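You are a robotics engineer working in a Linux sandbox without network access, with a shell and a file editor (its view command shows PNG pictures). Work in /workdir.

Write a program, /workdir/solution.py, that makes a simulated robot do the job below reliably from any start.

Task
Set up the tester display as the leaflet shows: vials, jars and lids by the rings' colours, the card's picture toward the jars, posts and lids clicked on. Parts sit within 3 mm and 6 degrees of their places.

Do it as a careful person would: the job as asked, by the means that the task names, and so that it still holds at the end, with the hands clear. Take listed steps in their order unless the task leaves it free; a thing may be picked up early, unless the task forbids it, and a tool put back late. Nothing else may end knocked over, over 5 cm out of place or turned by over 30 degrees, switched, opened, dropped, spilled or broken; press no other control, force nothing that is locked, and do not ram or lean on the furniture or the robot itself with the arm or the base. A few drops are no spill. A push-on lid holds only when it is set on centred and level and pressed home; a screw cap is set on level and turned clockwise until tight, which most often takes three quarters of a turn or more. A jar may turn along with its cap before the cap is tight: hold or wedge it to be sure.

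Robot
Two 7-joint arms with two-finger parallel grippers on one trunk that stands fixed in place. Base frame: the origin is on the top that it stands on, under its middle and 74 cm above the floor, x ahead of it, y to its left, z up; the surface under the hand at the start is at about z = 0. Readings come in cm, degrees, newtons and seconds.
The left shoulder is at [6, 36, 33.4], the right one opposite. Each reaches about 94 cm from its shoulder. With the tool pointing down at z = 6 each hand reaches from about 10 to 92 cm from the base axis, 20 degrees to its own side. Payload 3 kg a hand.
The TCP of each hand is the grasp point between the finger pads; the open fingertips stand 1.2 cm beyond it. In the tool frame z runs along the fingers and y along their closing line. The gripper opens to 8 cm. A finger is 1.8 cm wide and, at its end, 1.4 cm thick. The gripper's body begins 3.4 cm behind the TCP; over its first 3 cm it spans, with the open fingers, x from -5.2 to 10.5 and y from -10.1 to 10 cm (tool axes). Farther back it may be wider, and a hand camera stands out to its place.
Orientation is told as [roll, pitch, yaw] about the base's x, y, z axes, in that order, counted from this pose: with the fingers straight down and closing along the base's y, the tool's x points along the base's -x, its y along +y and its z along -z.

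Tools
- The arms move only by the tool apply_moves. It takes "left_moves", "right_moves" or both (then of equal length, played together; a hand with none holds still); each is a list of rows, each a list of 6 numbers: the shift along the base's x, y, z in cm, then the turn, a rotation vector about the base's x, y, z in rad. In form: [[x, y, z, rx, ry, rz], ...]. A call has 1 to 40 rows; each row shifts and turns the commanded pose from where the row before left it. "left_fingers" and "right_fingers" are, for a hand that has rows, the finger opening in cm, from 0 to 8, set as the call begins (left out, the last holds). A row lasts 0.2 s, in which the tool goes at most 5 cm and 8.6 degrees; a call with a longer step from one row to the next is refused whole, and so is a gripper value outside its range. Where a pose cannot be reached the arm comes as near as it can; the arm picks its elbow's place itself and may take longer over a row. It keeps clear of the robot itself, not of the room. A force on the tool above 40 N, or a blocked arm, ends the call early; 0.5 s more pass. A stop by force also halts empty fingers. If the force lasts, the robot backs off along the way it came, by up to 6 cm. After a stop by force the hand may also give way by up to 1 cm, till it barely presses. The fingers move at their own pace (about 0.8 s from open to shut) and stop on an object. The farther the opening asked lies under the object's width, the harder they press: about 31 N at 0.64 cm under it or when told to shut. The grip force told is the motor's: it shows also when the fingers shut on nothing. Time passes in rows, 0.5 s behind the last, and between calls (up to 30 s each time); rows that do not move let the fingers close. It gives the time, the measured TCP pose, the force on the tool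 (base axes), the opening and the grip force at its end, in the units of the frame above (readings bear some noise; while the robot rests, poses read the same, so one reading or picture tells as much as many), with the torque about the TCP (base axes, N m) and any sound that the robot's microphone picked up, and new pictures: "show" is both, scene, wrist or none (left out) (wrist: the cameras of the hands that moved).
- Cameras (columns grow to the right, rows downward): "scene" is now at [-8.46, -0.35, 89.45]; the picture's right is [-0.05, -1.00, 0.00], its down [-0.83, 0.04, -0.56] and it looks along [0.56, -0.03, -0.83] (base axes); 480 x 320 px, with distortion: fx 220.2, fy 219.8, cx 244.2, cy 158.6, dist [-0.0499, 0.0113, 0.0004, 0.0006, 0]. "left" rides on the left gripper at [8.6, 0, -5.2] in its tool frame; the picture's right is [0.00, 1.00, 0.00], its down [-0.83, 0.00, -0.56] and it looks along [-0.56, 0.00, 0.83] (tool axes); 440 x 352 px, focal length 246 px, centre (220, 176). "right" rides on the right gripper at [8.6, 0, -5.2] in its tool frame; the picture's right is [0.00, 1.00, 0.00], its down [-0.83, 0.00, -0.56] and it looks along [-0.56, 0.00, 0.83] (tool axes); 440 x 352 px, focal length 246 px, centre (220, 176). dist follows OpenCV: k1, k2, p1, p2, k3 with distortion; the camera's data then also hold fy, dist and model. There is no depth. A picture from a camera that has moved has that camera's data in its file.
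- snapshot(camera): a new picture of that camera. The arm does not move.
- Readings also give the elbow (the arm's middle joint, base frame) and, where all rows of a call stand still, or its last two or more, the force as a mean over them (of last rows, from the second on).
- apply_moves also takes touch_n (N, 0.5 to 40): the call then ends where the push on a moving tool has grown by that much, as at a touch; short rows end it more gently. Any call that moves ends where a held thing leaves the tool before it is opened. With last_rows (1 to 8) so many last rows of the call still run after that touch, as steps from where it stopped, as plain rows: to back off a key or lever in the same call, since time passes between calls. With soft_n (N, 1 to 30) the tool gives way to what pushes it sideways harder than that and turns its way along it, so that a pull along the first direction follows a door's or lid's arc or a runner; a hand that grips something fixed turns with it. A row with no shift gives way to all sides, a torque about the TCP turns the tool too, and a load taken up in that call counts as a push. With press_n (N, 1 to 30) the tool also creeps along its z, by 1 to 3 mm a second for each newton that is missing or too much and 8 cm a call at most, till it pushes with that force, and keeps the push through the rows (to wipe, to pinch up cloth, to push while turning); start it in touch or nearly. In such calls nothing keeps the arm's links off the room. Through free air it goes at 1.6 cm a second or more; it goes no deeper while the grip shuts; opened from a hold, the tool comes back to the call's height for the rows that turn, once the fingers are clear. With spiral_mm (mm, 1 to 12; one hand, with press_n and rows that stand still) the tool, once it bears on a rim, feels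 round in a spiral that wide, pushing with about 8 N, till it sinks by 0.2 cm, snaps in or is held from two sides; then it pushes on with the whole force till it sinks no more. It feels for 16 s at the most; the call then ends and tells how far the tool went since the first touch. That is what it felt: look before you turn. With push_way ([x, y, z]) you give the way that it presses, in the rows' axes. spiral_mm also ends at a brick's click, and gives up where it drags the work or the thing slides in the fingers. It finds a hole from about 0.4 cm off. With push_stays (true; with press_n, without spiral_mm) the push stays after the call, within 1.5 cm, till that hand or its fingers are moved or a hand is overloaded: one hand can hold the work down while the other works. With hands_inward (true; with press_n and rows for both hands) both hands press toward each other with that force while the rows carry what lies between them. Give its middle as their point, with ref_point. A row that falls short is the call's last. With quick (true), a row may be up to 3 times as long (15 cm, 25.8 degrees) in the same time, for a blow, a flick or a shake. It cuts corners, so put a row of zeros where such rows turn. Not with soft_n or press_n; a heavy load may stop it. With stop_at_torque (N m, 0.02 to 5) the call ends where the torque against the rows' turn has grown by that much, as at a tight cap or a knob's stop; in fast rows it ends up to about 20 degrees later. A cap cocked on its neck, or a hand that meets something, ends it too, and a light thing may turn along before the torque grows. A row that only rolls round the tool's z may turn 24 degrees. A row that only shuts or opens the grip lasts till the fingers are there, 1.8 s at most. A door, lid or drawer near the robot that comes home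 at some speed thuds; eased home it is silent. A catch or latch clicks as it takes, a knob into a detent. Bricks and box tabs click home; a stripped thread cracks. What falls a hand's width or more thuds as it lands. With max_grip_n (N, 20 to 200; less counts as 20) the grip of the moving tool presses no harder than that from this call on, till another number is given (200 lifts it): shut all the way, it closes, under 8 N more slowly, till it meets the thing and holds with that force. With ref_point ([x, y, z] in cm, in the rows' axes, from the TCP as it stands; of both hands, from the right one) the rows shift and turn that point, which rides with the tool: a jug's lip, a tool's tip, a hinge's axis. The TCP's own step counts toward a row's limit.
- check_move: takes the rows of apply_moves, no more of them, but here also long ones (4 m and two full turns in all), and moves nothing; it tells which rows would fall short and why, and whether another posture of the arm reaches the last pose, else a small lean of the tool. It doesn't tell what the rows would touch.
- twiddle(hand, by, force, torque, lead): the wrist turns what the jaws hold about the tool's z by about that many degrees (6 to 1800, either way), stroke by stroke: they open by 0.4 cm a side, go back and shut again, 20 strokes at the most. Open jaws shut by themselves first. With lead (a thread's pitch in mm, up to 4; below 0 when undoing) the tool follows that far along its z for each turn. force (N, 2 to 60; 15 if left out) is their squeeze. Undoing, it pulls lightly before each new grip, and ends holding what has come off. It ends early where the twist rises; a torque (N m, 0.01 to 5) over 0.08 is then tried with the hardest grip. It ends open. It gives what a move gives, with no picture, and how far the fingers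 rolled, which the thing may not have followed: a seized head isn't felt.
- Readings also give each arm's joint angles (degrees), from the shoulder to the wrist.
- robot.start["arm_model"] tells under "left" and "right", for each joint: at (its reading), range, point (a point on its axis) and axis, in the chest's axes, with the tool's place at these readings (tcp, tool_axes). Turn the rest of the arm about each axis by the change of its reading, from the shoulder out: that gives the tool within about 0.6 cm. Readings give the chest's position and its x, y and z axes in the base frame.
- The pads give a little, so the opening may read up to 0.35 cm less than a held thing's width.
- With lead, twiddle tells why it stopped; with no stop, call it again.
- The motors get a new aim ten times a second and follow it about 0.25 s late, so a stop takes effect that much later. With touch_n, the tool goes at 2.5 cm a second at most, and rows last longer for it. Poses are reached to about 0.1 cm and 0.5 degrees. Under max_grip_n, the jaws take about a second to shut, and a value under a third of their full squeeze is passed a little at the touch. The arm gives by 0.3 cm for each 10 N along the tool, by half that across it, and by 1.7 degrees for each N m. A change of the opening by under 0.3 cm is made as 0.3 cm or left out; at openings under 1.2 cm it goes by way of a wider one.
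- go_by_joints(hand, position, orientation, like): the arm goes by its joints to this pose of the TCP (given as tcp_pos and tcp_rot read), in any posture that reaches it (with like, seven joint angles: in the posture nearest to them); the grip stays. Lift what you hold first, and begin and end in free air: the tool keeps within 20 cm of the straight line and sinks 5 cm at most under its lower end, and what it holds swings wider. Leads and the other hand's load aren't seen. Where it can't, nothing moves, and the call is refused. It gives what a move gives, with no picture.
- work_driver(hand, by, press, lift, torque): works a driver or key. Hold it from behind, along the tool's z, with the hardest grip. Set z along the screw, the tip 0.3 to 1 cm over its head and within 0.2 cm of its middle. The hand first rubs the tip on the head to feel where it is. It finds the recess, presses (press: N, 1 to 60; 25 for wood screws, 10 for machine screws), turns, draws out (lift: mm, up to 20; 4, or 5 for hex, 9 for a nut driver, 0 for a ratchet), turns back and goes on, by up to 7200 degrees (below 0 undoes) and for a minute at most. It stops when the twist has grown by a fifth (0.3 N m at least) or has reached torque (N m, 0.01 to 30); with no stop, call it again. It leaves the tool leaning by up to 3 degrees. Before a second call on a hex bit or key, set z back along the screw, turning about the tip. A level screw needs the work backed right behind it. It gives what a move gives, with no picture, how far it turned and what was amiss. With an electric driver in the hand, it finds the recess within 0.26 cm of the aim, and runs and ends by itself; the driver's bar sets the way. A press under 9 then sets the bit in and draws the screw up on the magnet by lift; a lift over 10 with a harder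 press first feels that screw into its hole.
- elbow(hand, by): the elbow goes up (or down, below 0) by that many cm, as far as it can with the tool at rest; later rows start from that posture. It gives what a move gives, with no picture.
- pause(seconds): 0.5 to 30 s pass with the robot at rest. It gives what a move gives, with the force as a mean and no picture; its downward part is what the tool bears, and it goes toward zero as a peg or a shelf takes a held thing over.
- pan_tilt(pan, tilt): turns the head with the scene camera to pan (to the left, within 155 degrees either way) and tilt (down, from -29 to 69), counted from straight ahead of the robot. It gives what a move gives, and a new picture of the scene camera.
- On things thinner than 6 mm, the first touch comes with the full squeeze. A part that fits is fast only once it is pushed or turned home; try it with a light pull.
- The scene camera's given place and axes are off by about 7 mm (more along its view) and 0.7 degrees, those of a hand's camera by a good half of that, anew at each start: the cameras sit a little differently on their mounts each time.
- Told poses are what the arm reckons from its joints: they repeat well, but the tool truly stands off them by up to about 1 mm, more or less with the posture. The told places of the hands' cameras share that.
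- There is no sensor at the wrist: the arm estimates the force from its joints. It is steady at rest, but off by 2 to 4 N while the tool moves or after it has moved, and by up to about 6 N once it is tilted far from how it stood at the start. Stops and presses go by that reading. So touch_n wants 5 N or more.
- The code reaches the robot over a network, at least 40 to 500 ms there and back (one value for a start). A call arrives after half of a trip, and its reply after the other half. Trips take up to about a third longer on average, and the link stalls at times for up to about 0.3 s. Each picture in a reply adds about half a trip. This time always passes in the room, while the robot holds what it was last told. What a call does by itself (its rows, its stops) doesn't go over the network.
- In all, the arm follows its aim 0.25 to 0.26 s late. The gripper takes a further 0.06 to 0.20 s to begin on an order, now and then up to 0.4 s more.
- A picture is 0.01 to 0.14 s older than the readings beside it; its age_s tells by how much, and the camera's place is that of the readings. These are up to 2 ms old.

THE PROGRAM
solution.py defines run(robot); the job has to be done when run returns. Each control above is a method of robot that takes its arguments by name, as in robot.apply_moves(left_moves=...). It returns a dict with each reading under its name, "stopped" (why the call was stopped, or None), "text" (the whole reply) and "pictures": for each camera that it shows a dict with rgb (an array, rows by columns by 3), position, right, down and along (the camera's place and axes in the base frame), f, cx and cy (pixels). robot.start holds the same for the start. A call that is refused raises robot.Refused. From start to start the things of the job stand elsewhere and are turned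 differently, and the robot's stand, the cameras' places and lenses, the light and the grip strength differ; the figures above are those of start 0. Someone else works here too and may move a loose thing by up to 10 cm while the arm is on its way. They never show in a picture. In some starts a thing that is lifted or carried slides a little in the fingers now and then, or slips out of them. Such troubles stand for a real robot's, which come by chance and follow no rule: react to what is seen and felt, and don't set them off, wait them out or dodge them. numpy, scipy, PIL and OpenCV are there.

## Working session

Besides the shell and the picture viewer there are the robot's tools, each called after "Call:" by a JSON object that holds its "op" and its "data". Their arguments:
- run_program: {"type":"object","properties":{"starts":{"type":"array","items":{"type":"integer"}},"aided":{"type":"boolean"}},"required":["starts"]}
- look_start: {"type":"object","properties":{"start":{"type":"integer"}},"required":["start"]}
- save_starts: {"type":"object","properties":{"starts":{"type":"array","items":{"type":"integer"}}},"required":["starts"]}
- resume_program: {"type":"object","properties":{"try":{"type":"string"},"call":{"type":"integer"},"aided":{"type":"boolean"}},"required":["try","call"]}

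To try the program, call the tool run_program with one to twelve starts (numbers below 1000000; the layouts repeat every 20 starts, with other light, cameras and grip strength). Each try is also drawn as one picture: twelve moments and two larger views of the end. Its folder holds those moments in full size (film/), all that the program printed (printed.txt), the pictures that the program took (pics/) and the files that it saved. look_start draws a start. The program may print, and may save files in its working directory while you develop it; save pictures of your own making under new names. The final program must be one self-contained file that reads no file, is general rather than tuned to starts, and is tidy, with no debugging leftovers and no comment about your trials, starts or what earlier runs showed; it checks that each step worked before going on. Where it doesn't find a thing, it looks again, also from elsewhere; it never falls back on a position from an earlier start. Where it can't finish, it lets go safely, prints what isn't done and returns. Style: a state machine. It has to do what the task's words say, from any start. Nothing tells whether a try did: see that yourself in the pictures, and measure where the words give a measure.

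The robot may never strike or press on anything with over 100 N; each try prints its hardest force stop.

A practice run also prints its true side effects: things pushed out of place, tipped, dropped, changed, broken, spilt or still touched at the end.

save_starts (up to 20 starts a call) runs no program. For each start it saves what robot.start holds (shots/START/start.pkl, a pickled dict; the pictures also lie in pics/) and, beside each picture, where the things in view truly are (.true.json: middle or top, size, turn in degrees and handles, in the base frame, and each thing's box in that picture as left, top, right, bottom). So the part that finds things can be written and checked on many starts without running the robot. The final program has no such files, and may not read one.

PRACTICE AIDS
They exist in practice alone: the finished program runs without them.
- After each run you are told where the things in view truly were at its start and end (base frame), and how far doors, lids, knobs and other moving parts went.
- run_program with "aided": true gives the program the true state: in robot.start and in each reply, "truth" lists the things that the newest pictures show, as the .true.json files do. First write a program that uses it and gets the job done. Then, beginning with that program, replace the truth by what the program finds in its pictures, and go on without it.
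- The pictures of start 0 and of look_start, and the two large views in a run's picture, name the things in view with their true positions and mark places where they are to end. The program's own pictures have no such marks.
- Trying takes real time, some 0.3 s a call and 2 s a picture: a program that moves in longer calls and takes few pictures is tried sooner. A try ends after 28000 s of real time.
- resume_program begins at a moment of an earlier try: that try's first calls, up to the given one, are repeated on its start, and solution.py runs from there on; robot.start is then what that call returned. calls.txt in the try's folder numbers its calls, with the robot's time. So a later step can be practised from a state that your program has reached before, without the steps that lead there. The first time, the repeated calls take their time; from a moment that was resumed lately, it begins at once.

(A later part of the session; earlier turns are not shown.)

```bash
cd /workdir/dev && cat p5_world.py
```

```text
# ------------------------------------------------------------------------------------ world

WORK_RADIUS = 55.0                  # the parts lie within this distance of the plinth
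LOOSE = covariance_of((0.8, 0.8, 0.4, 3, 3, 8))
IN_HOLDER = covariance_of((0.8, 0.8, 0.06, 0.3, 0.3, 6))
STANDING = covariance_of((0.5, 0.5, 0.08, 0.2, 0.2, 2))
SEATED = covariance_of((0.15, 0.15, 0.04, 0.3, 0.3, 1))
CERTAIN, SURE, LIKELY = 0.8, 0.6, 0.45      # scores that end a search, that make a find, and that bear out a guess


@dataclass(eq=False)
class Thing:
    kind: str
    shape: Shape
    colour: str = None
    base: "Thing" = None            # what it is to be set on
    seat: np.ndarray = None         # its place there, in the base's frame
    pose: np.ndarray = None
    doubt: np.ndarray = None        # the pose's covariance, in the thing's own axes
    score: float = 0.0              # of the match that found it; 0 while it is missing
    placed: bool = False
    clicked: bool = False
    dropped: bool = False
    tries: int = 0
    shunned: tuple = ()             # tool poses at which a step with it went wrong

    def __str__(self):
        return f"{self.colour} {self.kind}" if self.colour else self.kind

    @property
    def middle(self):
        return apply(self.pose, self.shape.middle)

    @property
    def looseness(self):
        """How far from a guess, and from its way of resting, the thing may be found."""
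        return {"plinth": STANDING, "card": IN_HOLDER}.get(self.kind, LOOSE)

    def seat_pose(self):
        """Its place on its base, turned as nearly as may be to how it is now."""
        return self.shape.nearest_alike(self.base.pose @ self.seat, self.pose)

    def is_seated(self, pose):
        """Whether the thing sits in its place when it is at that pose. A click has proved the last millimetres."""
        twist = twist_between(self.shape.nearest_alike(self.base.pose @ self.seat, pose), pose)
        errors = np.linalg.norm(twist[:2]) / 0.3, abs(twist[2]) / 0.3, np.degrees(np.linalg.norm(twist[3:])) / 5
        return max(errors) < (4 if self.clicked else 1)

    def believe(self, pose, covariance):
        frame = np.kron(np.eye(2), pose[:3, :3])
        self.pose, self.doubt = pose, frame.T @ covariance @ frame

    def observe(self, match):
        """Blends a match into the estimate, or starts afresh from it where the two disagree."""
        pose, covariance = match.pose, match.covariance
        if self.score:
            frame = np.kron(np.eye(2), self.pose[:3, :3])
            known = frame @ self.doubt @ frame.T
            twist, weight = twist_between(self.pose, pose), np.linalg.inv(known + covariance)
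            if twist @ weight @ twist < 25:
                pose, covariance = nudged(self.pose, known @ weight @ twist), known - known @ weight @ known
        self.believe(pose, covariance)
        self.score = max(self.score, match.score)

    def resting_pose(self):
        """The estimate without a tilt that is too small to be real; a round thing that lies has -x up."""
        pose, axis = self.pose, self.pose[:3, 2]
        if tilt_of(pose) < 45 and np.linalg.norm(axis[:2]) * self.shape.radius < 0.15:
            pose = pose_of(axes=turn("z", yaw_of(pose)))
        elif tilt_of(pose) >= 45 and not self.shape.symmetry:
            pose = pose_of(axes=turn("z", np.degrees(np.arctan2(axis[1], axis[0]))) @ turn("y", tilt_of(pose)))
        return pose_of(self.middle - pose[:3, :3] @ self.shape.middle, pose[:3, :3])


def rests_of(thing):
    """The ways in which a thing may rest on the table or a board, the usual one first."""
    tilts = [0]
    if thing.kind == "vial" or (thing.kind in ("post", "jar") and thing.tries):
        tilts += [90]
    if thing.dropped:
        tilts += [25, 65]
    axes = [turn(axis, tilt) for tilt in tilts for axis in ("yx" if tilt and thing.shape.symmetry else "y")]
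    return [pose_of((0, 0, BOARD_TOP / 2 - (thing.shape.skin @ each[2]).min()), each) for each in axes]


def shows_picture(view, pose):
    """Whether the card's picture is on its side of -y; None if the view is too flat to tell."""
    eye = apply(inverse(pose), view.eye)
    x, z = np.meshgrid(np.linspace(-8.5, 8.5, 18), np.linspace(3.2, 7.6, 6))
    points = np.column_stack([x.ravel(), np.full(x.size, 0.2 * np.sign(eye[1])), z.ravel()])
    pixels = view.project(apply(pose, points))
    clear = view.inside(pixels) & (view.meets(apply(pose, points), view.blockers)[0] > 0)
    if abs(unit(eye - points.mean(axis=0))[1]) < 0.25 or clear.mean() < 0.5:
        return None
    return bool((view.channels_at(pixels[clear])[:, CHANNELS.index("teal")].mean() > 0.2) == (eye[1] < 0))


def slot_at_foot(view, pose, before):
    """Whether a lying post is the other way round: by its dark slot, or else by its pose before."""
    toward = unit(apply(inverse(pose), view.eye) - (0, 0, 4))
    y, z = np.meshgrid(np.linspace(-0.5, 0.5, 11), (6.7, 7.1, 7.5, 1.3, 0.9, 0.5))
    side = apply(pose, np.stack([0 * y + 1.3 * np.sign(toward[0]), y, z], axis=-1))
    top, foot = view.channels_at(view.project(side))[..., CHANNELS.index("light")].min(axis=1).reshape(2, 3).mean(axis=1)
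    if abs(toward[0]) > 0.35 and abs(top - foot) > 0.2:
        return foot < top
    return before is not None and pose[:3, 2] @ before[:3, 2] < 0


class World:
    """What is known to be on the table."""

    def __init__(self, fixtures):
        self.plinth = Thing("plinth", plinth_shape(COLOURS))
        self.parts, self.fixtures = [], list(fixtures)
        self.footing = [(0.0, 0.0)]         # points that are known to be on the table

    def list_parts(self, ring_colours):
        """The parts and their places, in the leaflet's order."""
        plinth = self.plinth
        riser = Thing("riser", riser_shape(), None, plinth, upright(0, RISER_ROW, PLINTH_TOP))
        columns = list(zip(ring_colours, COLUMNS))
        jars = [Thing("jar", jar_shape(colour), colour, plinth, upright(x, RING_ROW, PLINTH_TOP)) for colour, x in columns]
        self.parts = [
            *(Thing("post", post_shape(), None, plinth, upright(x, POST_ROW, PLINTH_TOP)) for x in both_ways(POST_SPAN)),
            riser,
            Thing("card", card_shape(), None, plinth, upright(0, POST_ROW, PLINTH_TOP + SLOT_FLOOR)),
            *(Thing("vial", vial_shape(colour), colour, riser, upright(x, 0, RISER_TOP)) for colour, x in columns),
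            *jars,
            *(Thing("lid", lid_shape(jar.colour), jar.colour, jar, upright(0, 0, JAR_SHOULDER)) for jar in jars)]

    def bodies(self, *but):
        """Everything to keep off, a missing part included where it was last seen."""
        things = [thing for thing in (self.plinth, *self.parts) if thing.pose is not None and thing not in but]
        return [(thing.shape, thing.pose) for thing in things] + self.fixtures

    def carry_along(self, base, pose):
        """Gives a thing a new pose, and moves what is set on it likewise."""
        for part in self.parts:
            if part.placed and part.base is base:
                self.carry_along(part, pose @ inverse(base.pose) @ part.pose)
        base.pose = pose

    def match(self, view, thing, doubt=None, quick=False):
        pose = upright(*thing.pose[:2, 3], 0, yaw_of(thing.pose)) if thing is self.plinth else thing.pose
        doubt = thing.looseness if doubt is None else doubt
        return (fit if quick else best_fit)(view, thing.shape, pose, doubt, self.bodies(thing))

    def find(self, view, thing, middle, radius):
        """The best match for a thing in a region, unless a surer find stands there already."""
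        best, others = Match(np.eye(4)), self.bodies(thing)
        for poses in self.guesses(view, thing, middle, radius):
            for pose in poses:
                match = fit(view, thing.shape, pose, thing.looseness, others, reaches=(7, 4, 3, 2, 1.5))
                if thing.dropped and (15 < tilt_of(match.pose) < 75 or apply(match.pose, thing.shape.skin)[:, 2].min() > 2.0):
                    match.painted *= 0.85       # it is less likely to lean, or to lie on top of something
                if match.score > max(best.score, SURE) and self.has_room(thing, match):
                    best = match
            if best.score > CERTAIN:
                break
        if thing.kind == "post" and tilt_of(best.pose) > 45 and slot_at_foot(view, best.pose, thing.pose):
            best.pose = best.pose @ pose_of(2 * thing.shape.middle, turn("y", 180))
        return best

    def guesses(self, view, thing, middle, radius):
        """Poses to try, for one way of resting after another. Only a dropped part can lie on the display."""
        known = [] if thing.pose is None else [thing.pose, thing.seat_pose()] if thing.dropped else [thing.pose]
        if thing.kind in RIMS:
            places = search_rims(view, RIMS[thing.kind], BOARD_TOP + 2 * thing.shape.half[2], middle, radius)
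            yield known + [upright(x, y, BOARD_TOP, yaw + flip) for x, y, yaw in places for flip in range(0, thing.shape.symmetry, 180)]
        elif thing is self.plinth:
            yield [pose @ upright(0, 0, 0, flip) for pose in search(view, thing.shape.core, np.eye(4), middle, radius) for flip in (0, 180)]
        else:
            for rest in rests_of(thing):
                poses = search(view, thing.shape, rest, middle, radius, thing.colour)
                yield known + [self.on_top(view, thing, pose) if thing.dropped else pose for pose in poses]
                known = []

    def on_top(self, view, thing, pose):
        """A pose moved toward the eye until it rests on the display and not within it."""
        toward = view.eye - apply(pose, thing.shape.middle)
        while pose[2, 3] < view.eye[2] / 2 and self.sinks_in(thing, pose, 0.1):
            pose = shifted(pose, 0.25 * toward / toward[2])
        return pose

    def sinks_in(self, thing, pose, depth):
        display = [other for other in (self.plinth, *self.parts) if other is self.plinth or other.placed]
        return any(gap_between(thing.shape, pose, other.shape.core if thing.dropped else other.shape, other.pose, 0.0) < -depth
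                   for other in display if other is not thing)

    def rivals(self, thing, pose):
        """The loose parts that are thought to stand where a thing is seen."""
        return [other for other in self.parts if other is not thing and other.score and not other.placed
                and (gap_between(thing.shape, pose, other.shape, other.pose, 0.0) < -0.35
                     or np.linalg.norm(apply(pose, thing.shape.middle) - other.middle) < 1.5)]

    def has_room(self, thing, match):
        return ((thing is self.plinth or not self.sinks_in(thing, match.pose, 0.35))
                and all(rival.score < match.score - 0.1 for rival in self.rivals(thing, match.pose)))

    def adopt(self, thing, match):
        """Takes a find as the thing's new pose; whatever was thought to stand there is missing."""
        for rival in self.rivals(thing, match.pose):
            rival.score = 0.0
        if thing.pose is not None:
            match.pose = thing.shape.nearest_alike(match.pose, thing.pose)
        thing.score = 0.0
        thing.observe(match)

    def discover(self, view, thing, middle, radius, to_beat=0.0):
        match = self.find(view, thing, middle, radius)
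        if match.score > to_beat:
            self.adopt(thing, match)
        return match.score > to_beat

    def follow(self, view, thing, careful=False):
        """Brings a loose thing's pose up to date. False if the view should show it and does not."""
        edge_on = thing.kind == "card" and shows_picture(view, thing.pose) is None
        match = self.match(view, thing, SEATED if edge_on else None, quick=not careful)
        if match.in_view < 0.4 or (edge_on and match.quality > LIKELY):
            return True
        if match.quality < (CERTAIN if careful else LIKELY):
            found = self.find(view, thing, thing.middle, 12.0)
            if found.score > match.score + 0.1:
                self.adopt(thing, found)
                return True
        if match.quality > LIKELY:
            thing.observe(match)
        return match.quality > LIKELY

    def update(self, view, but=None):
        """Follows the loose parts near the camera."""
        for part in self.parts:
            if (part.score and not part.placed and part is not but and np.linalg.norm(part.middle - view.eye) < 48
                    and view.inside(view.project(part.middle))):
                self.follow(view, part)

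    def scan(self, view, middle, radius):
        """Searches a region for the missing parts, the large ones first, and for better matches of the others."""
        for _ in range(2):
            wanted = sorted((part for part in self.parts if part.score < 0.88 and not part.placed),
                            key=lambda part: part.colour is not None)
            if not [part for part in wanted if self.discover(view, part, middle, radius, part.score + 0.05)]:
                break

    def places_to_search(self, scene):
        """Spots that together cover the work area, first those that show the most wood and colour."""
        points = grid(self.plinth.middle, WORK_RADIUS, 1.5, 1.5)
        points = points[scene.inside(scene.project(points))]
        seen = scene.channels_at(scene.project(points))
        weights = 0.03 + seen[:, CHANNELS.index("wood")] + 10 * seen[:, CHANNELS.index("coloured")]
        spots = grid(self.plinth.middle, WORK_RADIUS - 15, 4.0, 1.5)
        cover = ramp(np.linalg.norm(spots[:, None] - points, axis=2), 26, 8)
        for _ in range(10):
            best = (cover @ weights).argmax()
            weights = weights * (1 - cover[best]) ** 2
            yield spots[best]


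def bare_spots(view, footing, middle, radius, size):
    """Points on the table or a board around which the view shows nothing but even ground."""
    spots, table = [], cv2.convexHull(np.array(footing, np.float32))
    for spot in grid(middle, radius, 2.5, BOARD_TOP / 2):
        points = grid(spot, size, 0.7, spot[2])
        if (cv2.pointPolygonTest(table, spot[:2].tolist(), False) > 0 and view.inside(view.project(points)).all()
                and (view.meets(points, view.blockers)[0] > 0).all()):
            seen = view.channels_at(view.project(points), blur=1)
            wood, light = seen[:, CHANNELS.index("wood")], seen[:, CHANNELS.index("light")]
            if np.ptp(wood) < 0.6 and np.ptp(light) < 0.7 and seen[:, CHANNELS.index("coloured")].max() < 0.5:
                spots.append(spot * [1, 1, 2 * (wood.mean() > 0.5)])
    return spots


def clutter_in(scene, middle):
    """The yellow cloth that lies beside the work, as columns to keep off."""
    points = grid(middle, WORK_RADIUS + 10, 1.0, 4.0)
    points = points[scene.inside(scene.project(points))]
    column, row = np.rint(scene.project(points)).astype(int).T
    cells, counts = np.unique(np.round(points[scene.yellow[row, column] > 0.5, :2] / 5), axis=0, return_counts=True)
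    return [(Shape([Tube("cloth", 3.0, (0, 7.0))]), upright(*(5 * cell), 0)) for cell in cells[counts > 10]]


def best_match(view, shape, middle, radius):
    """The best match for a large thing that stands on the table."""
    doubt = covariance_of((2, 2, 0.5, 0.7, 0.7, 6))
    matches = [fit(view, shape, pose, doubt, reaches=(9, 6, 4, 3, 2, 1.5))
               for pose in search(view, shape, np.eye(4), middle, radius)]
    return max(matches, key=lambda match: match.score, default=Match(np.eye(4)))


def read_rings(views, poses):
    """The turn (0 or 180) that puts the plinth's rings on its side of -y, and their colours along x."""
    angle = np.linspace(0, 2 * np.pi, 24, endpoint=False)
    circle = np.column_stack([2.13 * np.cos(angle), 2.13 * np.sin(angle), np.full(len(angle), 2.0)])
    rings = np.array([circle + [x, RING_ROW, 0] for x in COLUMNS])
    readings = []
    for flip in (0, 180):
        shown = 0
        for view, pose in zip(views, poses):
            points = apply(pose @ upright(0, 0, 0, flip), rings)
            shown = shown + view.channels_at(view.project(points))[..., :len(COLOURS)].mean(axis=1) / len(views)
        order = linear_sum_assignment(-shown)
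        readings.append((shown[order].mean(), flip, [COLOURS[index] for index in order[1]]))
    strength, flip, colours = max(readings)
    if strength < 0.15:
        raise Trouble("the rings' colours cannot be made out")
    return flip, colours


def calibrate(views, matches):
    """How a hand's camera really sits on its mount, and the pose of the thing that all views show."""
    start = upright(*matches[0].pose[:2, 3], 0, yaw_of(matches[0].pose))
    spreads = np.array([0.6, 0.6, 0.6, *np.radians([0.7] * 3), 9, 9, 0.04, *np.radians([0.1, 0.1, 30])])
    weights = [np.linalg.cholesky(np.linalg.inv(match.covariance)).T for match in matches]

    def residuals(values):
        mount, pose = nudged(np.eye(4), values[:6]), nudged(start, values[6:])
        misses = [weight @ twist_between(match.pose, view.pose @ inverse(view.told @ mount) @ pose)
                  for view, match, weight in zip(views, matches, weights)]
        return np.concatenate([*misses, values / spreads])

    values = least_squares(residuals, np.zeros(12), x_scale=spreads, loss="soft_l1", f_scale=2.0).x
    return nudged(np.eye(4), values[:6]), nudged(start, values[6:])
```

```bash
cd /workdir/dev && cat p7_job.py
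```

```text
# -------------------------------------------------------------------------------------- job

MOST_TRIES = 10                     # troubles with one part before it is given up
HOVERS = (2.5, 0.9)                 # a held part is measured this far above its seat's rim


class Job:
    """The state machine: each state is a method that returns the next one."""

    def __init__(self, robot):
        self.robot = robot
        self.arms = [Arm(robot, name) for name in ("left", "right")]
        self.arm = self.world = self.part = self.plan = None
        self.goal = None            # the tool's pose with the part in its seat
        self.stopover = None        # where the part is set down first, if it cannot go straight to its seat
        self.origin = None          # the poses of the tool and the part when that was taken
        self.setbacks = self.fumbles = 0        # troubles in all, and since the part was taken
        self.ready = self.inspected = False

    def run(self):
        state = self.survey_table
        while state:
            try:
                state = state()
            except (Trouble, self.robot.Refused) as trouble:
                print(f"{state.__name__} ({self.part or 'table'}): {trouble}")
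                self.setbacks += 1
                state = self.recover if self.setbacks < 60 else self.finish if state != self.finish else None

    # Helpers

    def use(self, arm):
        for other in self.arms:
            if other is not arm:
                other.park()
        self.arm = arm

    def scene_view(self):
        self.use(None)
        picture = self.robot.snapshot(camera="scene")["pictures"]["scene"]
        rgb = np.asarray(picture["rgb"])
        return View(picture, white_balance(rgb[len(rgb) // 3:, rgb.shape[1] // 4:-rgb.shape[1] // 4]))

    def go_to_look(self, point, distance, lean, headings, arms=None):
        """Brings a hand's camera to where it sees a point; tells whether any can get there."""
        choice = plan_look(self.world, arms or self.arms, point, distance, lean, headings)
        if choice:
            self.use(choice[0])
            self.arm.fly(choice[1])
            self.arm.glide(choice[1], fingers=8)
        return bool(choice)

    def go_to_look_down(self, point, wanted):
        """As `go_to_look`, from high up and with a heading near the wanted one."""
        return self.go_to_look(point, 38, -18, [(abs(wrap(heading - wanted)) / 180, heading) for heading in range(-180, 180, 30)])

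    def holds_part(self):
        return self.arm.gap > 0.5 * self.plan.grip.width

    def check_hold(self):
        if not self.holds_part():
            raise Trouble("it has slipped out of the fingers")

    def plan_for(self, part, arms):
        end = part.seat_pose() if self.stopover is None else self.stopover
        return plan_transfer(self.world, arms, part, part.resting_pose(), end)

    def track_part(self, view):
        """Brings the part's pose up to date, and those of the loose parts around it."""
        self.world.update(view, but=self.part)
        if not self.part.score or not self.world.follow(view, self.part, careful=True):
            self.part.score = 0.0
            raise Trouble("it is not where it was")

    def locate_base(self, view, base):
        """Measures the plinth afresh in a view, then what stands between it and a seat; tells whether any shows."""
        world = self.world
        if base is world.plinth:
            match = world.match(view, base)
            if match.in_view > 0.15 and match.quality < LIKELY:
                match = world.find(view, base, base.middle, 12.0)
            below = False
        else:
            below = self.locate_base(view, base.base)
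            match = world.match(view, base, SEATED if below else STANDING)
        seen = match.in_view > 0.08 and match.quality > LIKELY and np.trace(match.covariance[:2, :2]) < 0.4 ** 2
        if seen:
            world.carry_along(base, match.pose)
        return seen or below

    def locate_held(self, view):
        """Measures how the part sits in the fingers, in which it may have slid or swung."""
        arm, part = self.arm, self.part
        if part.kind == "card":
            return
        shape, others = SHADED_POST if part.kind == "post" else part.shape, self.world.bodies(part)
        doubt = covariance_of((0.3, 0.1, 0.4, 0.6, 4, 0.6), arm.pose[:3, :3])
        match = fit(view, shape, part.pose, doubt, others)
        if match.quality < 0.75:
            starts = [shifted(arm.pose @ pose_of((x, 0, 0), turn("y", swing)) @ inverse(self.plan.grip.pose), -drop * UP)
                      for x in (0, -0.4, 0.4) for drop in (0, 0.4, 0.9, 1.5, 2.1, 2.7) for swing in (0, -10, 10)]
            moved = max((fit(view, shape, pose, doubt, others, (8, 5, 3, 2, 1.5)) for pose in starts), key=lambda match: match.score)
            match = moved if moved.quality > max(0.68, match.quality + 0.1) else match
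        if match.quality > SURE:
            match.pose = shape.nearest_alike(match.pose, part.pose)
            part.observe(match)
            arm.hold = inverse(arm.pose) @ part.pose

    def has_gone_in(self):
        sink = SINKS[self.part.kind]
        return self.part.pose[2, 3] - self.part.seat_pose()[2, 3] < max(0.6 * sink, sink - 0.45)

    def cross_over(self, goal):
        """Takes the hand and its load up and over to above a pose."""
        arm = self.arm
        height = plan_route(arm, goal, self.world.bodies(arm.held))
        for pose in (raised(arm.aim, height), raised(goal, height)):
            if arm.miss(pose) > 0.3:
                arm.glide(pose, step=3.0)
                self.check_hold()

    def let_go(self):
        """Opens the fingers and draws them off the part."""
        arm, part = self.arm, self.arm.held
        arm.set_fingers(plan_opening(arm, self.plan.grip.width, self.world.bodies(part)))
        arm.held = None
        arm.rise(apply(part.pose, part.shape.skin)[:, 2].max() + 7.0, step=2.0)

    def set_down(self, tool, rest):
        """Sets the held part down on the table or a board, where it comes to the pose `rest`."""
        self.part.tries += 1
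        above = shifted(tool, (MOST_SLIDE + 1) * UP)
        self.cross_over(above)
        self.arm.lower(above)
        if not self.arm.touch_down(shifted(tool, -1.0 * UP)):
            raise Trouble("there is nothing under it to stand on")
        self.let_go()
        self.part.believe(rest, LOOSE)
        return self.choose_part

    def look_at_seat(self, view, part):
        """Measures a part that should be in its seat; None if the view does not show it there."""
        match = self.world.match(view, part, covariance_of((0.3, 0.3, 0.2, 2, 2, 3)))
        if part.kind == "card" and shows_picture(view, match.pose) is False:
            match = fit(view, part.shape, match.pose @ upright(0, 0, 0, 180), SEATED, self.world.bodies(part))
        return match if match.quality > LIKELY and match.in_view > 0.35 else None

    # Getting ready

    def survey_table(self):
        """Finds the plinth and what is in the way, with the head's camera."""
        plinth, leaflet = plinth_shape(COLOURS).core, leaflet_shape()
        for pan, tilt in ((None, None), (0, 56), (20, 52), (-20, 52), (0, 66)):
            if pan is not None:
                self.robot.pan_tilt(pan=pan, tilt=tilt)
            scene = self.scene_view()
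            found, stand = best_match(scene, plinth, (45, 0), 45), best_match(scene, leaflet, (25, 0), 45)
            if min(found.score, stand.score) > 0.72:
                break
        if found.score < SURE:
            raise Trouble("the plinth is not in sight")
        fixtures = [(SHOULDER, upright(*arm.shoulder[:2], 0)) for arm in self.arms] + [(NECK, np.eye(4))]
        fixtures += clutter_in(scene, found.pose[:2, 3])
        if stand.score > SURE:
            fixtures.append((leaflet, stand.pose))
        self.world = World(fixtures)
        self.world.plinth.pose, self.world.plinth.score = found.pose, found.score
        return self.calibrate_cameras

    def calibrate_cameras(self):
        """Each hand looks at the plinth from several sides: that gives its camera's true place and the rings' colours."""
        world, plinth = self.world, self.world.plinth
        for arm in self.arms:
            pictures = []
            for heading, distance, lean in ((0, 34, -12), (110, 26, 0), (-125, 28, -25), (-40, 20, 8)):
                headings = [(abs(off) / 40, heading + off) for off in range(-60, 61, 20)]
                if self.go_to_look(plinth.middle, distance, lean, headings, [arm]):
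                    pictures.append((arm.picture(), arm.pose))
            if len(pictures) < 3:
                continue
            arm.gains = white_balance(np.hstack([picture["rgb"] for picture, _ in pictures]))
            views = [arm.view(picture) for picture, _ in pictures]
            for view, (_, pose) in zip(views, pictures):
                view.blockers = [(fingers_shape(8), pose)]
            matches = [best_match(view, plinth.shape.core, plinth.middle, 12.0) for view in views]
            seen = [(view, plinth.shape.core.nearest_alike(match.pose, plinth.pose))
                    for view, match in zip(views, matches) if match.score > LIKELY]
            if len(seen) < 2:
                raise Trouble(f"the {arm.name} camera does not see the plinth")
            views, poses = zip(*seen)
            if not world.parts:
                flip, colours = read_rings(views, poses)
                poses = [pose @ upright(0, 0, 0, flip) for pose in poses]
                plinth.shape = plinth_shape(colours)
                world.list_parts(colours)
            matches = [fit(view, plinth.shape, pose, covariance_of((1, 1, 1, 1.5, 1.5, 3))) for view, pose in zip(views, poses)]
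            arm.mount, plinth.pose = calibrate(views, matches)
        if not world.parts:
            raise Trouble("no hand gets a look at the plinth")
        self.ready = True
        return self.find_parts

    def find_parts(self):
        """Looks for the missing parts: where they were last seen, then all over the work area."""
        world = self.world

        def spots():
            yield from [part.middle * [1, 1, 0] for part in world.parts if not part.score and part.pose is not None]
            yield from world.places_to_search(self.scene_view())

        for count, spot in enumerate(spots()):
            if self.go_to_look_down(spot, 50 * (count + self.setbacks)):
                view = self.arm.view()
                world.update(view)
                world.scan(view, spot, 27.0)
            enough = CERTAIN if count < 4 and not self.part else SURE
            if all(part.placed or part.score > enough for part in world.parts if part.tries < MOST_TRIES):
                break
        for part in world.parts:
            part.tries += 0 if part.score else MOST_TRIES // 2
        world.footing += [part.middle[:2] for part in world.parts if part.score > CERTAIN]
        return self.choose_part

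    # One part

    def choose_part(self):
        """The next part in the leaflet's order; of equals one that has fallen, else the easiest."""
        self.stopover, due = None, [part for part in self.world.parts if not part.placed]
        if not due:
            return self.inspect_display
        due = [part for part in due if part.kind == due[0].kind and part.tries < MOST_TRIES]
        if not due:
            return self.finish
        for part in due:
            self.part = part
            if not part.score:
                return self.find_parts
            if part.is_seated(part.pose) and (part.clicked or part.kind not in CLICKS):
                return self.verify
        plans = [(self.plan_for(part, self.arms), part) for part in due]
        costs = [plan.cost - 100 * (part.dropped or tilt_of(part.pose) > 45) if plan else 100 + part.tries for plan, part in plans]
        self.part = due[int(np.argmin(costs))]
        fallen_post = self.part.kind == "post" and tilt_of(self.part.pose) > 45
        return self.size_up if self.part.kind in ("riser", "card") or fallen_post else self.approach

    def size_up(self):
        """Looks at a long part from its side, which shows both its ends, the card's picture and the post's slot."""
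        part, world = self.part, self.world
        length = part.pose[:3, 2 if tilt_of(part.pose) > 45 else 0]
        headings = [(abs(off) / 30 + 0.3 * (side == (90 if part.tries % 2 else -90)),
                     np.degrees(np.arctan2(length[1], length[0])) + side + off) for side in (90, -90) for off in range(-45, 46, 15)]
        if not self.go_to_look(part.middle, 27, {"riser": -15, "card": 0, "post": 8}[part.kind], headings):
            raise Trouble("no hand gets a look at it")
        view = self.arm.view()
        world.update(view, but=part)
        if not world.discover(view, part, part.middle, 12.0):
            part.score = 0.0
            raise Trouble("it is not where it was")
        if part.kind == "card":
            facing = shows_picture(view, part.pose)
            if facing is None:
                raise Trouble("its faces are not in view")
            part.pose = part.pose @ upright(0, 0, 0, 0 if facing else 180)
        return self.approach

    def find_stopover(self):
        """Looks for a bare spot for a part that cannot go straight to its seat, or for a loose one in its way."""
        part, world = self.part, self.world
        middle = (part.middle + 10 * unit(world.plinth.middle - part.middle)) * [1, 1, 0]
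        if not self.go_to_look_down(middle, 70 * self.setbacks):
            raise Trouble("no hand gets a look at it")
        view = self.arm.view()
        self.track_part(view)
        if self.plan_for(part, self.arms):
            return self.approach
        beside = [other for other in world.parts if other.score and other.colour and not other.placed and other is not part
                  and np.linalg.norm(other.middle - part.middle) < part.shape.radius + 4.5]
        for thing in [part, *sorted(beside, key=lambda other: np.linalg.norm(other.middle - part.middle))]:
            spots = bare_spots(view, world.footing, middle, 24.0, np.hypot(*np.sort(thing.shape.half)[1:]))
            spots = [spot for spot in spots if thing is part or np.linalg.norm(spot - part.middle) > 12]
            self.stopover = plan_detour(world, self.arms, thing, spots)
            if self.stopover is not None:
                self.part = thing
                return self.approach
        raise Trouble("no grip is free and in reach")

    def approach(self):
        """Comes down over the part in two stages, looking at each, and follows it if it is being moved."""
        part, world = self.part, self.world
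        for stage, above in enumerate((10.0, 2.2, 2.2, 2.2, 2.2)):
            plan = self.plan_for(part, [self.arm] if stage else self.arms)
            if plan is None:
                if not stage and self.stopover is None and part.kind != "card":
                    return self.find_stopover
                raise Trouble("no grip is free and in reach")
            self.use(plan.arm)
            self.plan, arm, expected = plan, plan.arm, part.pose
            pose = raised(plan.pick, apply(part.pose, part.shape.skin)[:, 2].max() + above)
            if not stage:
                backed = shifted(pose, -8 * pose[:3, 2] * [1, 1, 0])        # a camera that leans far looks over the part
                if (pose @ CAMERA_IN_TOOL)[2, 2] > -0.55 and np.isfinite(stance_cost(arm, backed, hand_shapes(8), world.bodies())):
                    pose = backed
                arm.fly(pose)
                arm.glide(pose, fingers=8)
            else:
                if arm.miss(raised(pose, arm.pose[2, 3])) > 2.0:
                    height = plan_route(arm, pose, world.bodies())
                    arm.rise(height)
                    arm.glide(raised(pose, height))
                arm.glide(pose, step=1.5, fingers=plan.opening)
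            self.track_part(arm.view())
            shift = part.shape.separation(expected, part.pose)
            if shift > 2.5 and part.kind in ("riser", "card"):
                raise Trouble("it has been moved")
            if stage and shift < 0.4:
                return self.grasp
        raise Trouble("it does not stay in place")

    def grasp(self):
        """Goes down round the part, shuts the fingers, lifts it a little and checks that it is held."""
        arm, part, grip = self.arm, self.part, self.plan.grip
        rest = part.shape.nearest_alike(part.resting_pose(), self.plan.pick @ inverse(grip.pose))
        pick = rest @ grip.pose
        if arm.miss(raised(pick, arm.pose[2, 3])) > 0.25:
            arm.glide(raised(pick, arm.aim[2, 3]))
        if arm.touch_down(pick, newtons=9, step=0.5) and arm.pose[2, 3] > pick[2, 3] + 0.6:
            raise Trouble("the fingers met something on the way down")
        arm.set_fingers(0)
        if not self.holds_part() or abs(arm.gap - grip.width) > 0.45:
            raise Trouble(f"the fingers shut to {arm.gap:.2f} cm, which is not its width")
        if part.kind == "card" and not part.dropped:
            self.world.fixtures.append((holder_shape(), rest))
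        # The pads centre the part and square it up; its place along them stays as it was seen.
        off = twist_between(inverse(grip.pose), inverse(arm.pose) @ rest)
        arm.held, arm.hold = part, nudged(inverse(grip.pose), off * [1, 0, 1, 0, 1, 0])
        swing = 0.4 if tilt_of(rest) < 0.1 else 1.5
        part.believe(arm.pose @ arm.hold, covariance_of((0.1, 0.05, 0.15, 0.3, swing, 0.3), arm.pose[:3, :3]))
        self.origin, self.fumbles, part.clicked = (arm.pose, part.pose), 0, False
        arm.glide(shifted(arm.aim, 3.0 * UP), step=1.0)
        self.check_hold()
        return self.carry if self.stopover is None else self.set_aside

    def set_aside(self):
        """Sets the part down at its stopover, where it is easier to take."""
        place = plan_place(self.world, self.arm, self.part, self.stopover, self.arm.hold, self.plan.grip.width)[1]
        return self.put_back if place is None else self.set_down(place, self.stopover)

    def carry(self):
        """Takes the part to above its seat."""
        arm, part = self.arm, self.part
        place = plan_place(self.world, arm, part, part.seat_pose(), arm.hold, self.plan.grip.width)[1]
        if place is None:
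            return self.put_back
        self.cross_over(shifted(place, (SINKS[part.kind] + HOVERS[0]) * UP))
        return self.align

    def align(self):
        """Comes down over the seat in stages; at each, one picture measures both the held part and its seat."""
        arm, part, located = self.arm, self.part, False
        for _ in range(7):
            view = arm.view()
            self.locate_held(view)
            located |= self.locate_base(view, part.base)
            if not located:
                arm.glide(shifted(arm.aim, 4.0 * UP))
                continue
            self.goal = part.seat_pose() @ inverse(arm.hold)
            high, low = (shifted(self.goal, (SINKS[part.kind] + above) * UP) for above in HOVERS)
            if arm.miss(low) < 0.5:
                return self.insert
            hover = high if arm.pose[2, 3] > high[2, 3] + 4.0 else low
            if arm.miss(raised(hover, arm.pose[2, 3])) > 1.0:
                if np.isinf(stance_cost(arm, self.goal, hand_shapes(arm.gap), self.world.bodies(part))):
                    return self.carry
                self.cross_over(hover)
            arm.lower(hover)
            self.check_hold()
        raise Trouble("it cannot be brought over its seat" if located else "the display is not seen where it stood")

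    def insert(self):
        """Lowers the part until it touches, feels for the seat if it is on the rim, and checks the depth."""
        arm = self.arm
        near = shifted(self.goal, (SINKS[self.part.kind] + 0.45) * UP)
        arm.glide(near)
        lag = 0.7 * (near - arm.pose)[:3, 3] * [1, 1, 0]        # the joints stop a little short of their aim
        arm.glide(shifted(near, lag - 0.15 * UP))
        arm.heard_click = False
        arm.touch_down(shifted(self.goal, lag - 0.3 * UP))
        self.check_hold()
        if not self.has_gone_in():
            arm.press(10, 0.2, spiral_mm=3)
            arm.press(2, 0.6)
            self.check_hold()
        if not self.has_gone_in():
            raise Trouble("it stands on the rim of its seat")
        return self.press if self.part.kind in CLICKS else self.release

    def press(self):
        """Presses a post or lid home, harder each time, until it clicks."""
        arm = self.arm
        for newtons in (11, 17, 22, 27, 30):
            if not arm.heard_click:
                arm.press(newtons, 1.2)
        arm.press(2, 0.8)
        self.part.clicked = arm.heard_click
        if not self.part.clicked:
            raise Trouble("it does not click")
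        return self.release

    def release(self):
        self.let_go()
        return self.verify

    def verify(self):
        """Checks in a picture that the part sits where it should, if need be from the display's front."""
        part, front = self.part, yaw_of(self.world.plinth.pose) + 90
        part.placed, part.pose, seen = True, part.seat_pose(), None
        at_hand = part.kind != "card" and self.arm and np.linalg.norm(self.arm.pose[:3, 3] - part.middle) < 15
        for side in (None, 0, 40, -40)[not at_hand:]:
            if side is not None:
                headings = [(abs(off) / 30, front + side + off) for off in range(-45, 46, 15)]
                if not self.go_to_look(part.middle, 25, -10, headings):
                    continue
            view = self.arm.view()
            match = self.locate_base(view, part.base) and self.look_at_seat(view, part)
            if match and part.is_seated(match.pose):
                part.pose, part.dropped = part.base.pose @ part.seat, False
                print(f"{part}: set")
                return self.choose_part
            seen = match or seen
        part.placed, part.dropped, part.score = False, True, 0.0
        if seen:
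            part.observe(seen)
        raise Trouble("it does not sit in its place")

    # When something goes wrong, and the end

    def recover(self):
        """Clears the hand and begins the step anew, unless the part is still held."""
        if not self.ready:
            return self.survey_table if self.setbacks < 4 else self.finish
        arm, part = self.arm, self.part
        if part:
            part.tries += 1
            part.shunned += (arm.pose,) if arm else ()
        if arm and arm.held:
            arm.play(STILL)
            if self.holds_part():
                self.fumbles += 1
                return self.draw_back
            arm.held, part.dropped, part.score, part.shunned = None, True, 0.0, ()
        if arm and not arm.parked:
            arm.set_fingers(arm.gap + CLOSE_PLAY)
            arm.rise(FLYING_HEIGHT, step=2.0)
        return self.choose_part

    def draw_back(self):
        """Lifts the held part clear and looks again; after a second trouble it is set down, to be taken anew."""
        arm = self.arm
        if self.fumbles > 5:
            arm.touch_down(raised(arm.pose, 0.0))
            self.let_go()
            return self.choose_part
        arm.glide(shifted(arm.aim, 1.5 * UP), step=1.0)
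        arm.rise(PARTS_HEIGHT, step=2.0)
        view = arm.view()
        self.locate_held(view)
        self.locate_base(view, self.part.base)
        return self.carry if self.fumbles < 2 and self.stopover is None else self.put_back

    def put_back(self):
        """Sets the held part down where it was taken from."""
        return self.set_down(*self.origin)

    def inspect_display(self):
        """Looks the display over from the front; a part on top that no view bears out is verified anew."""
        world, self.part = self.world, None
        if self.inspected:
            return self.finish
        self.inspected, bases = True, [part.base for part in world.parts if part.placed]
        doubtful = [part for part in world.parts if part.placed and part not in bases and part.kind != "post"]
        for side in (20, -20):
            headings = [(abs(off) / 30, yaw_of(world.plinth.pose) + 90 + side + off) for off in range(-45, 46, 15)]
            if doubtful and self.go_to_look(apply(world.plinth.pose, (0, 0, 6)), 30, 0, headings):
                view = self.arm.view()
                if self.locate_base(view, world.plinth):
                    matches = [self.look_at_seat(view, part) for part in doubtful]
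                    doubtful = [part for part, match in zip(doubtful, matches) if not (match and part.is_seated(match.pose))]
        for part in doubtful:
            part.placed = False
        return self.choose_part

    def finish(self):
        if self.arm and self.arm.held:
            self.put_back()
        self.use(None)
        undone = [str(part) for part in self.world.parts if not part.placed] if self.ready else ["everything"]
        print(f"Not done: {', '.join(undone)}" if undone else "The display is set up.")


def run(robot):
    Job(robot).run()
```

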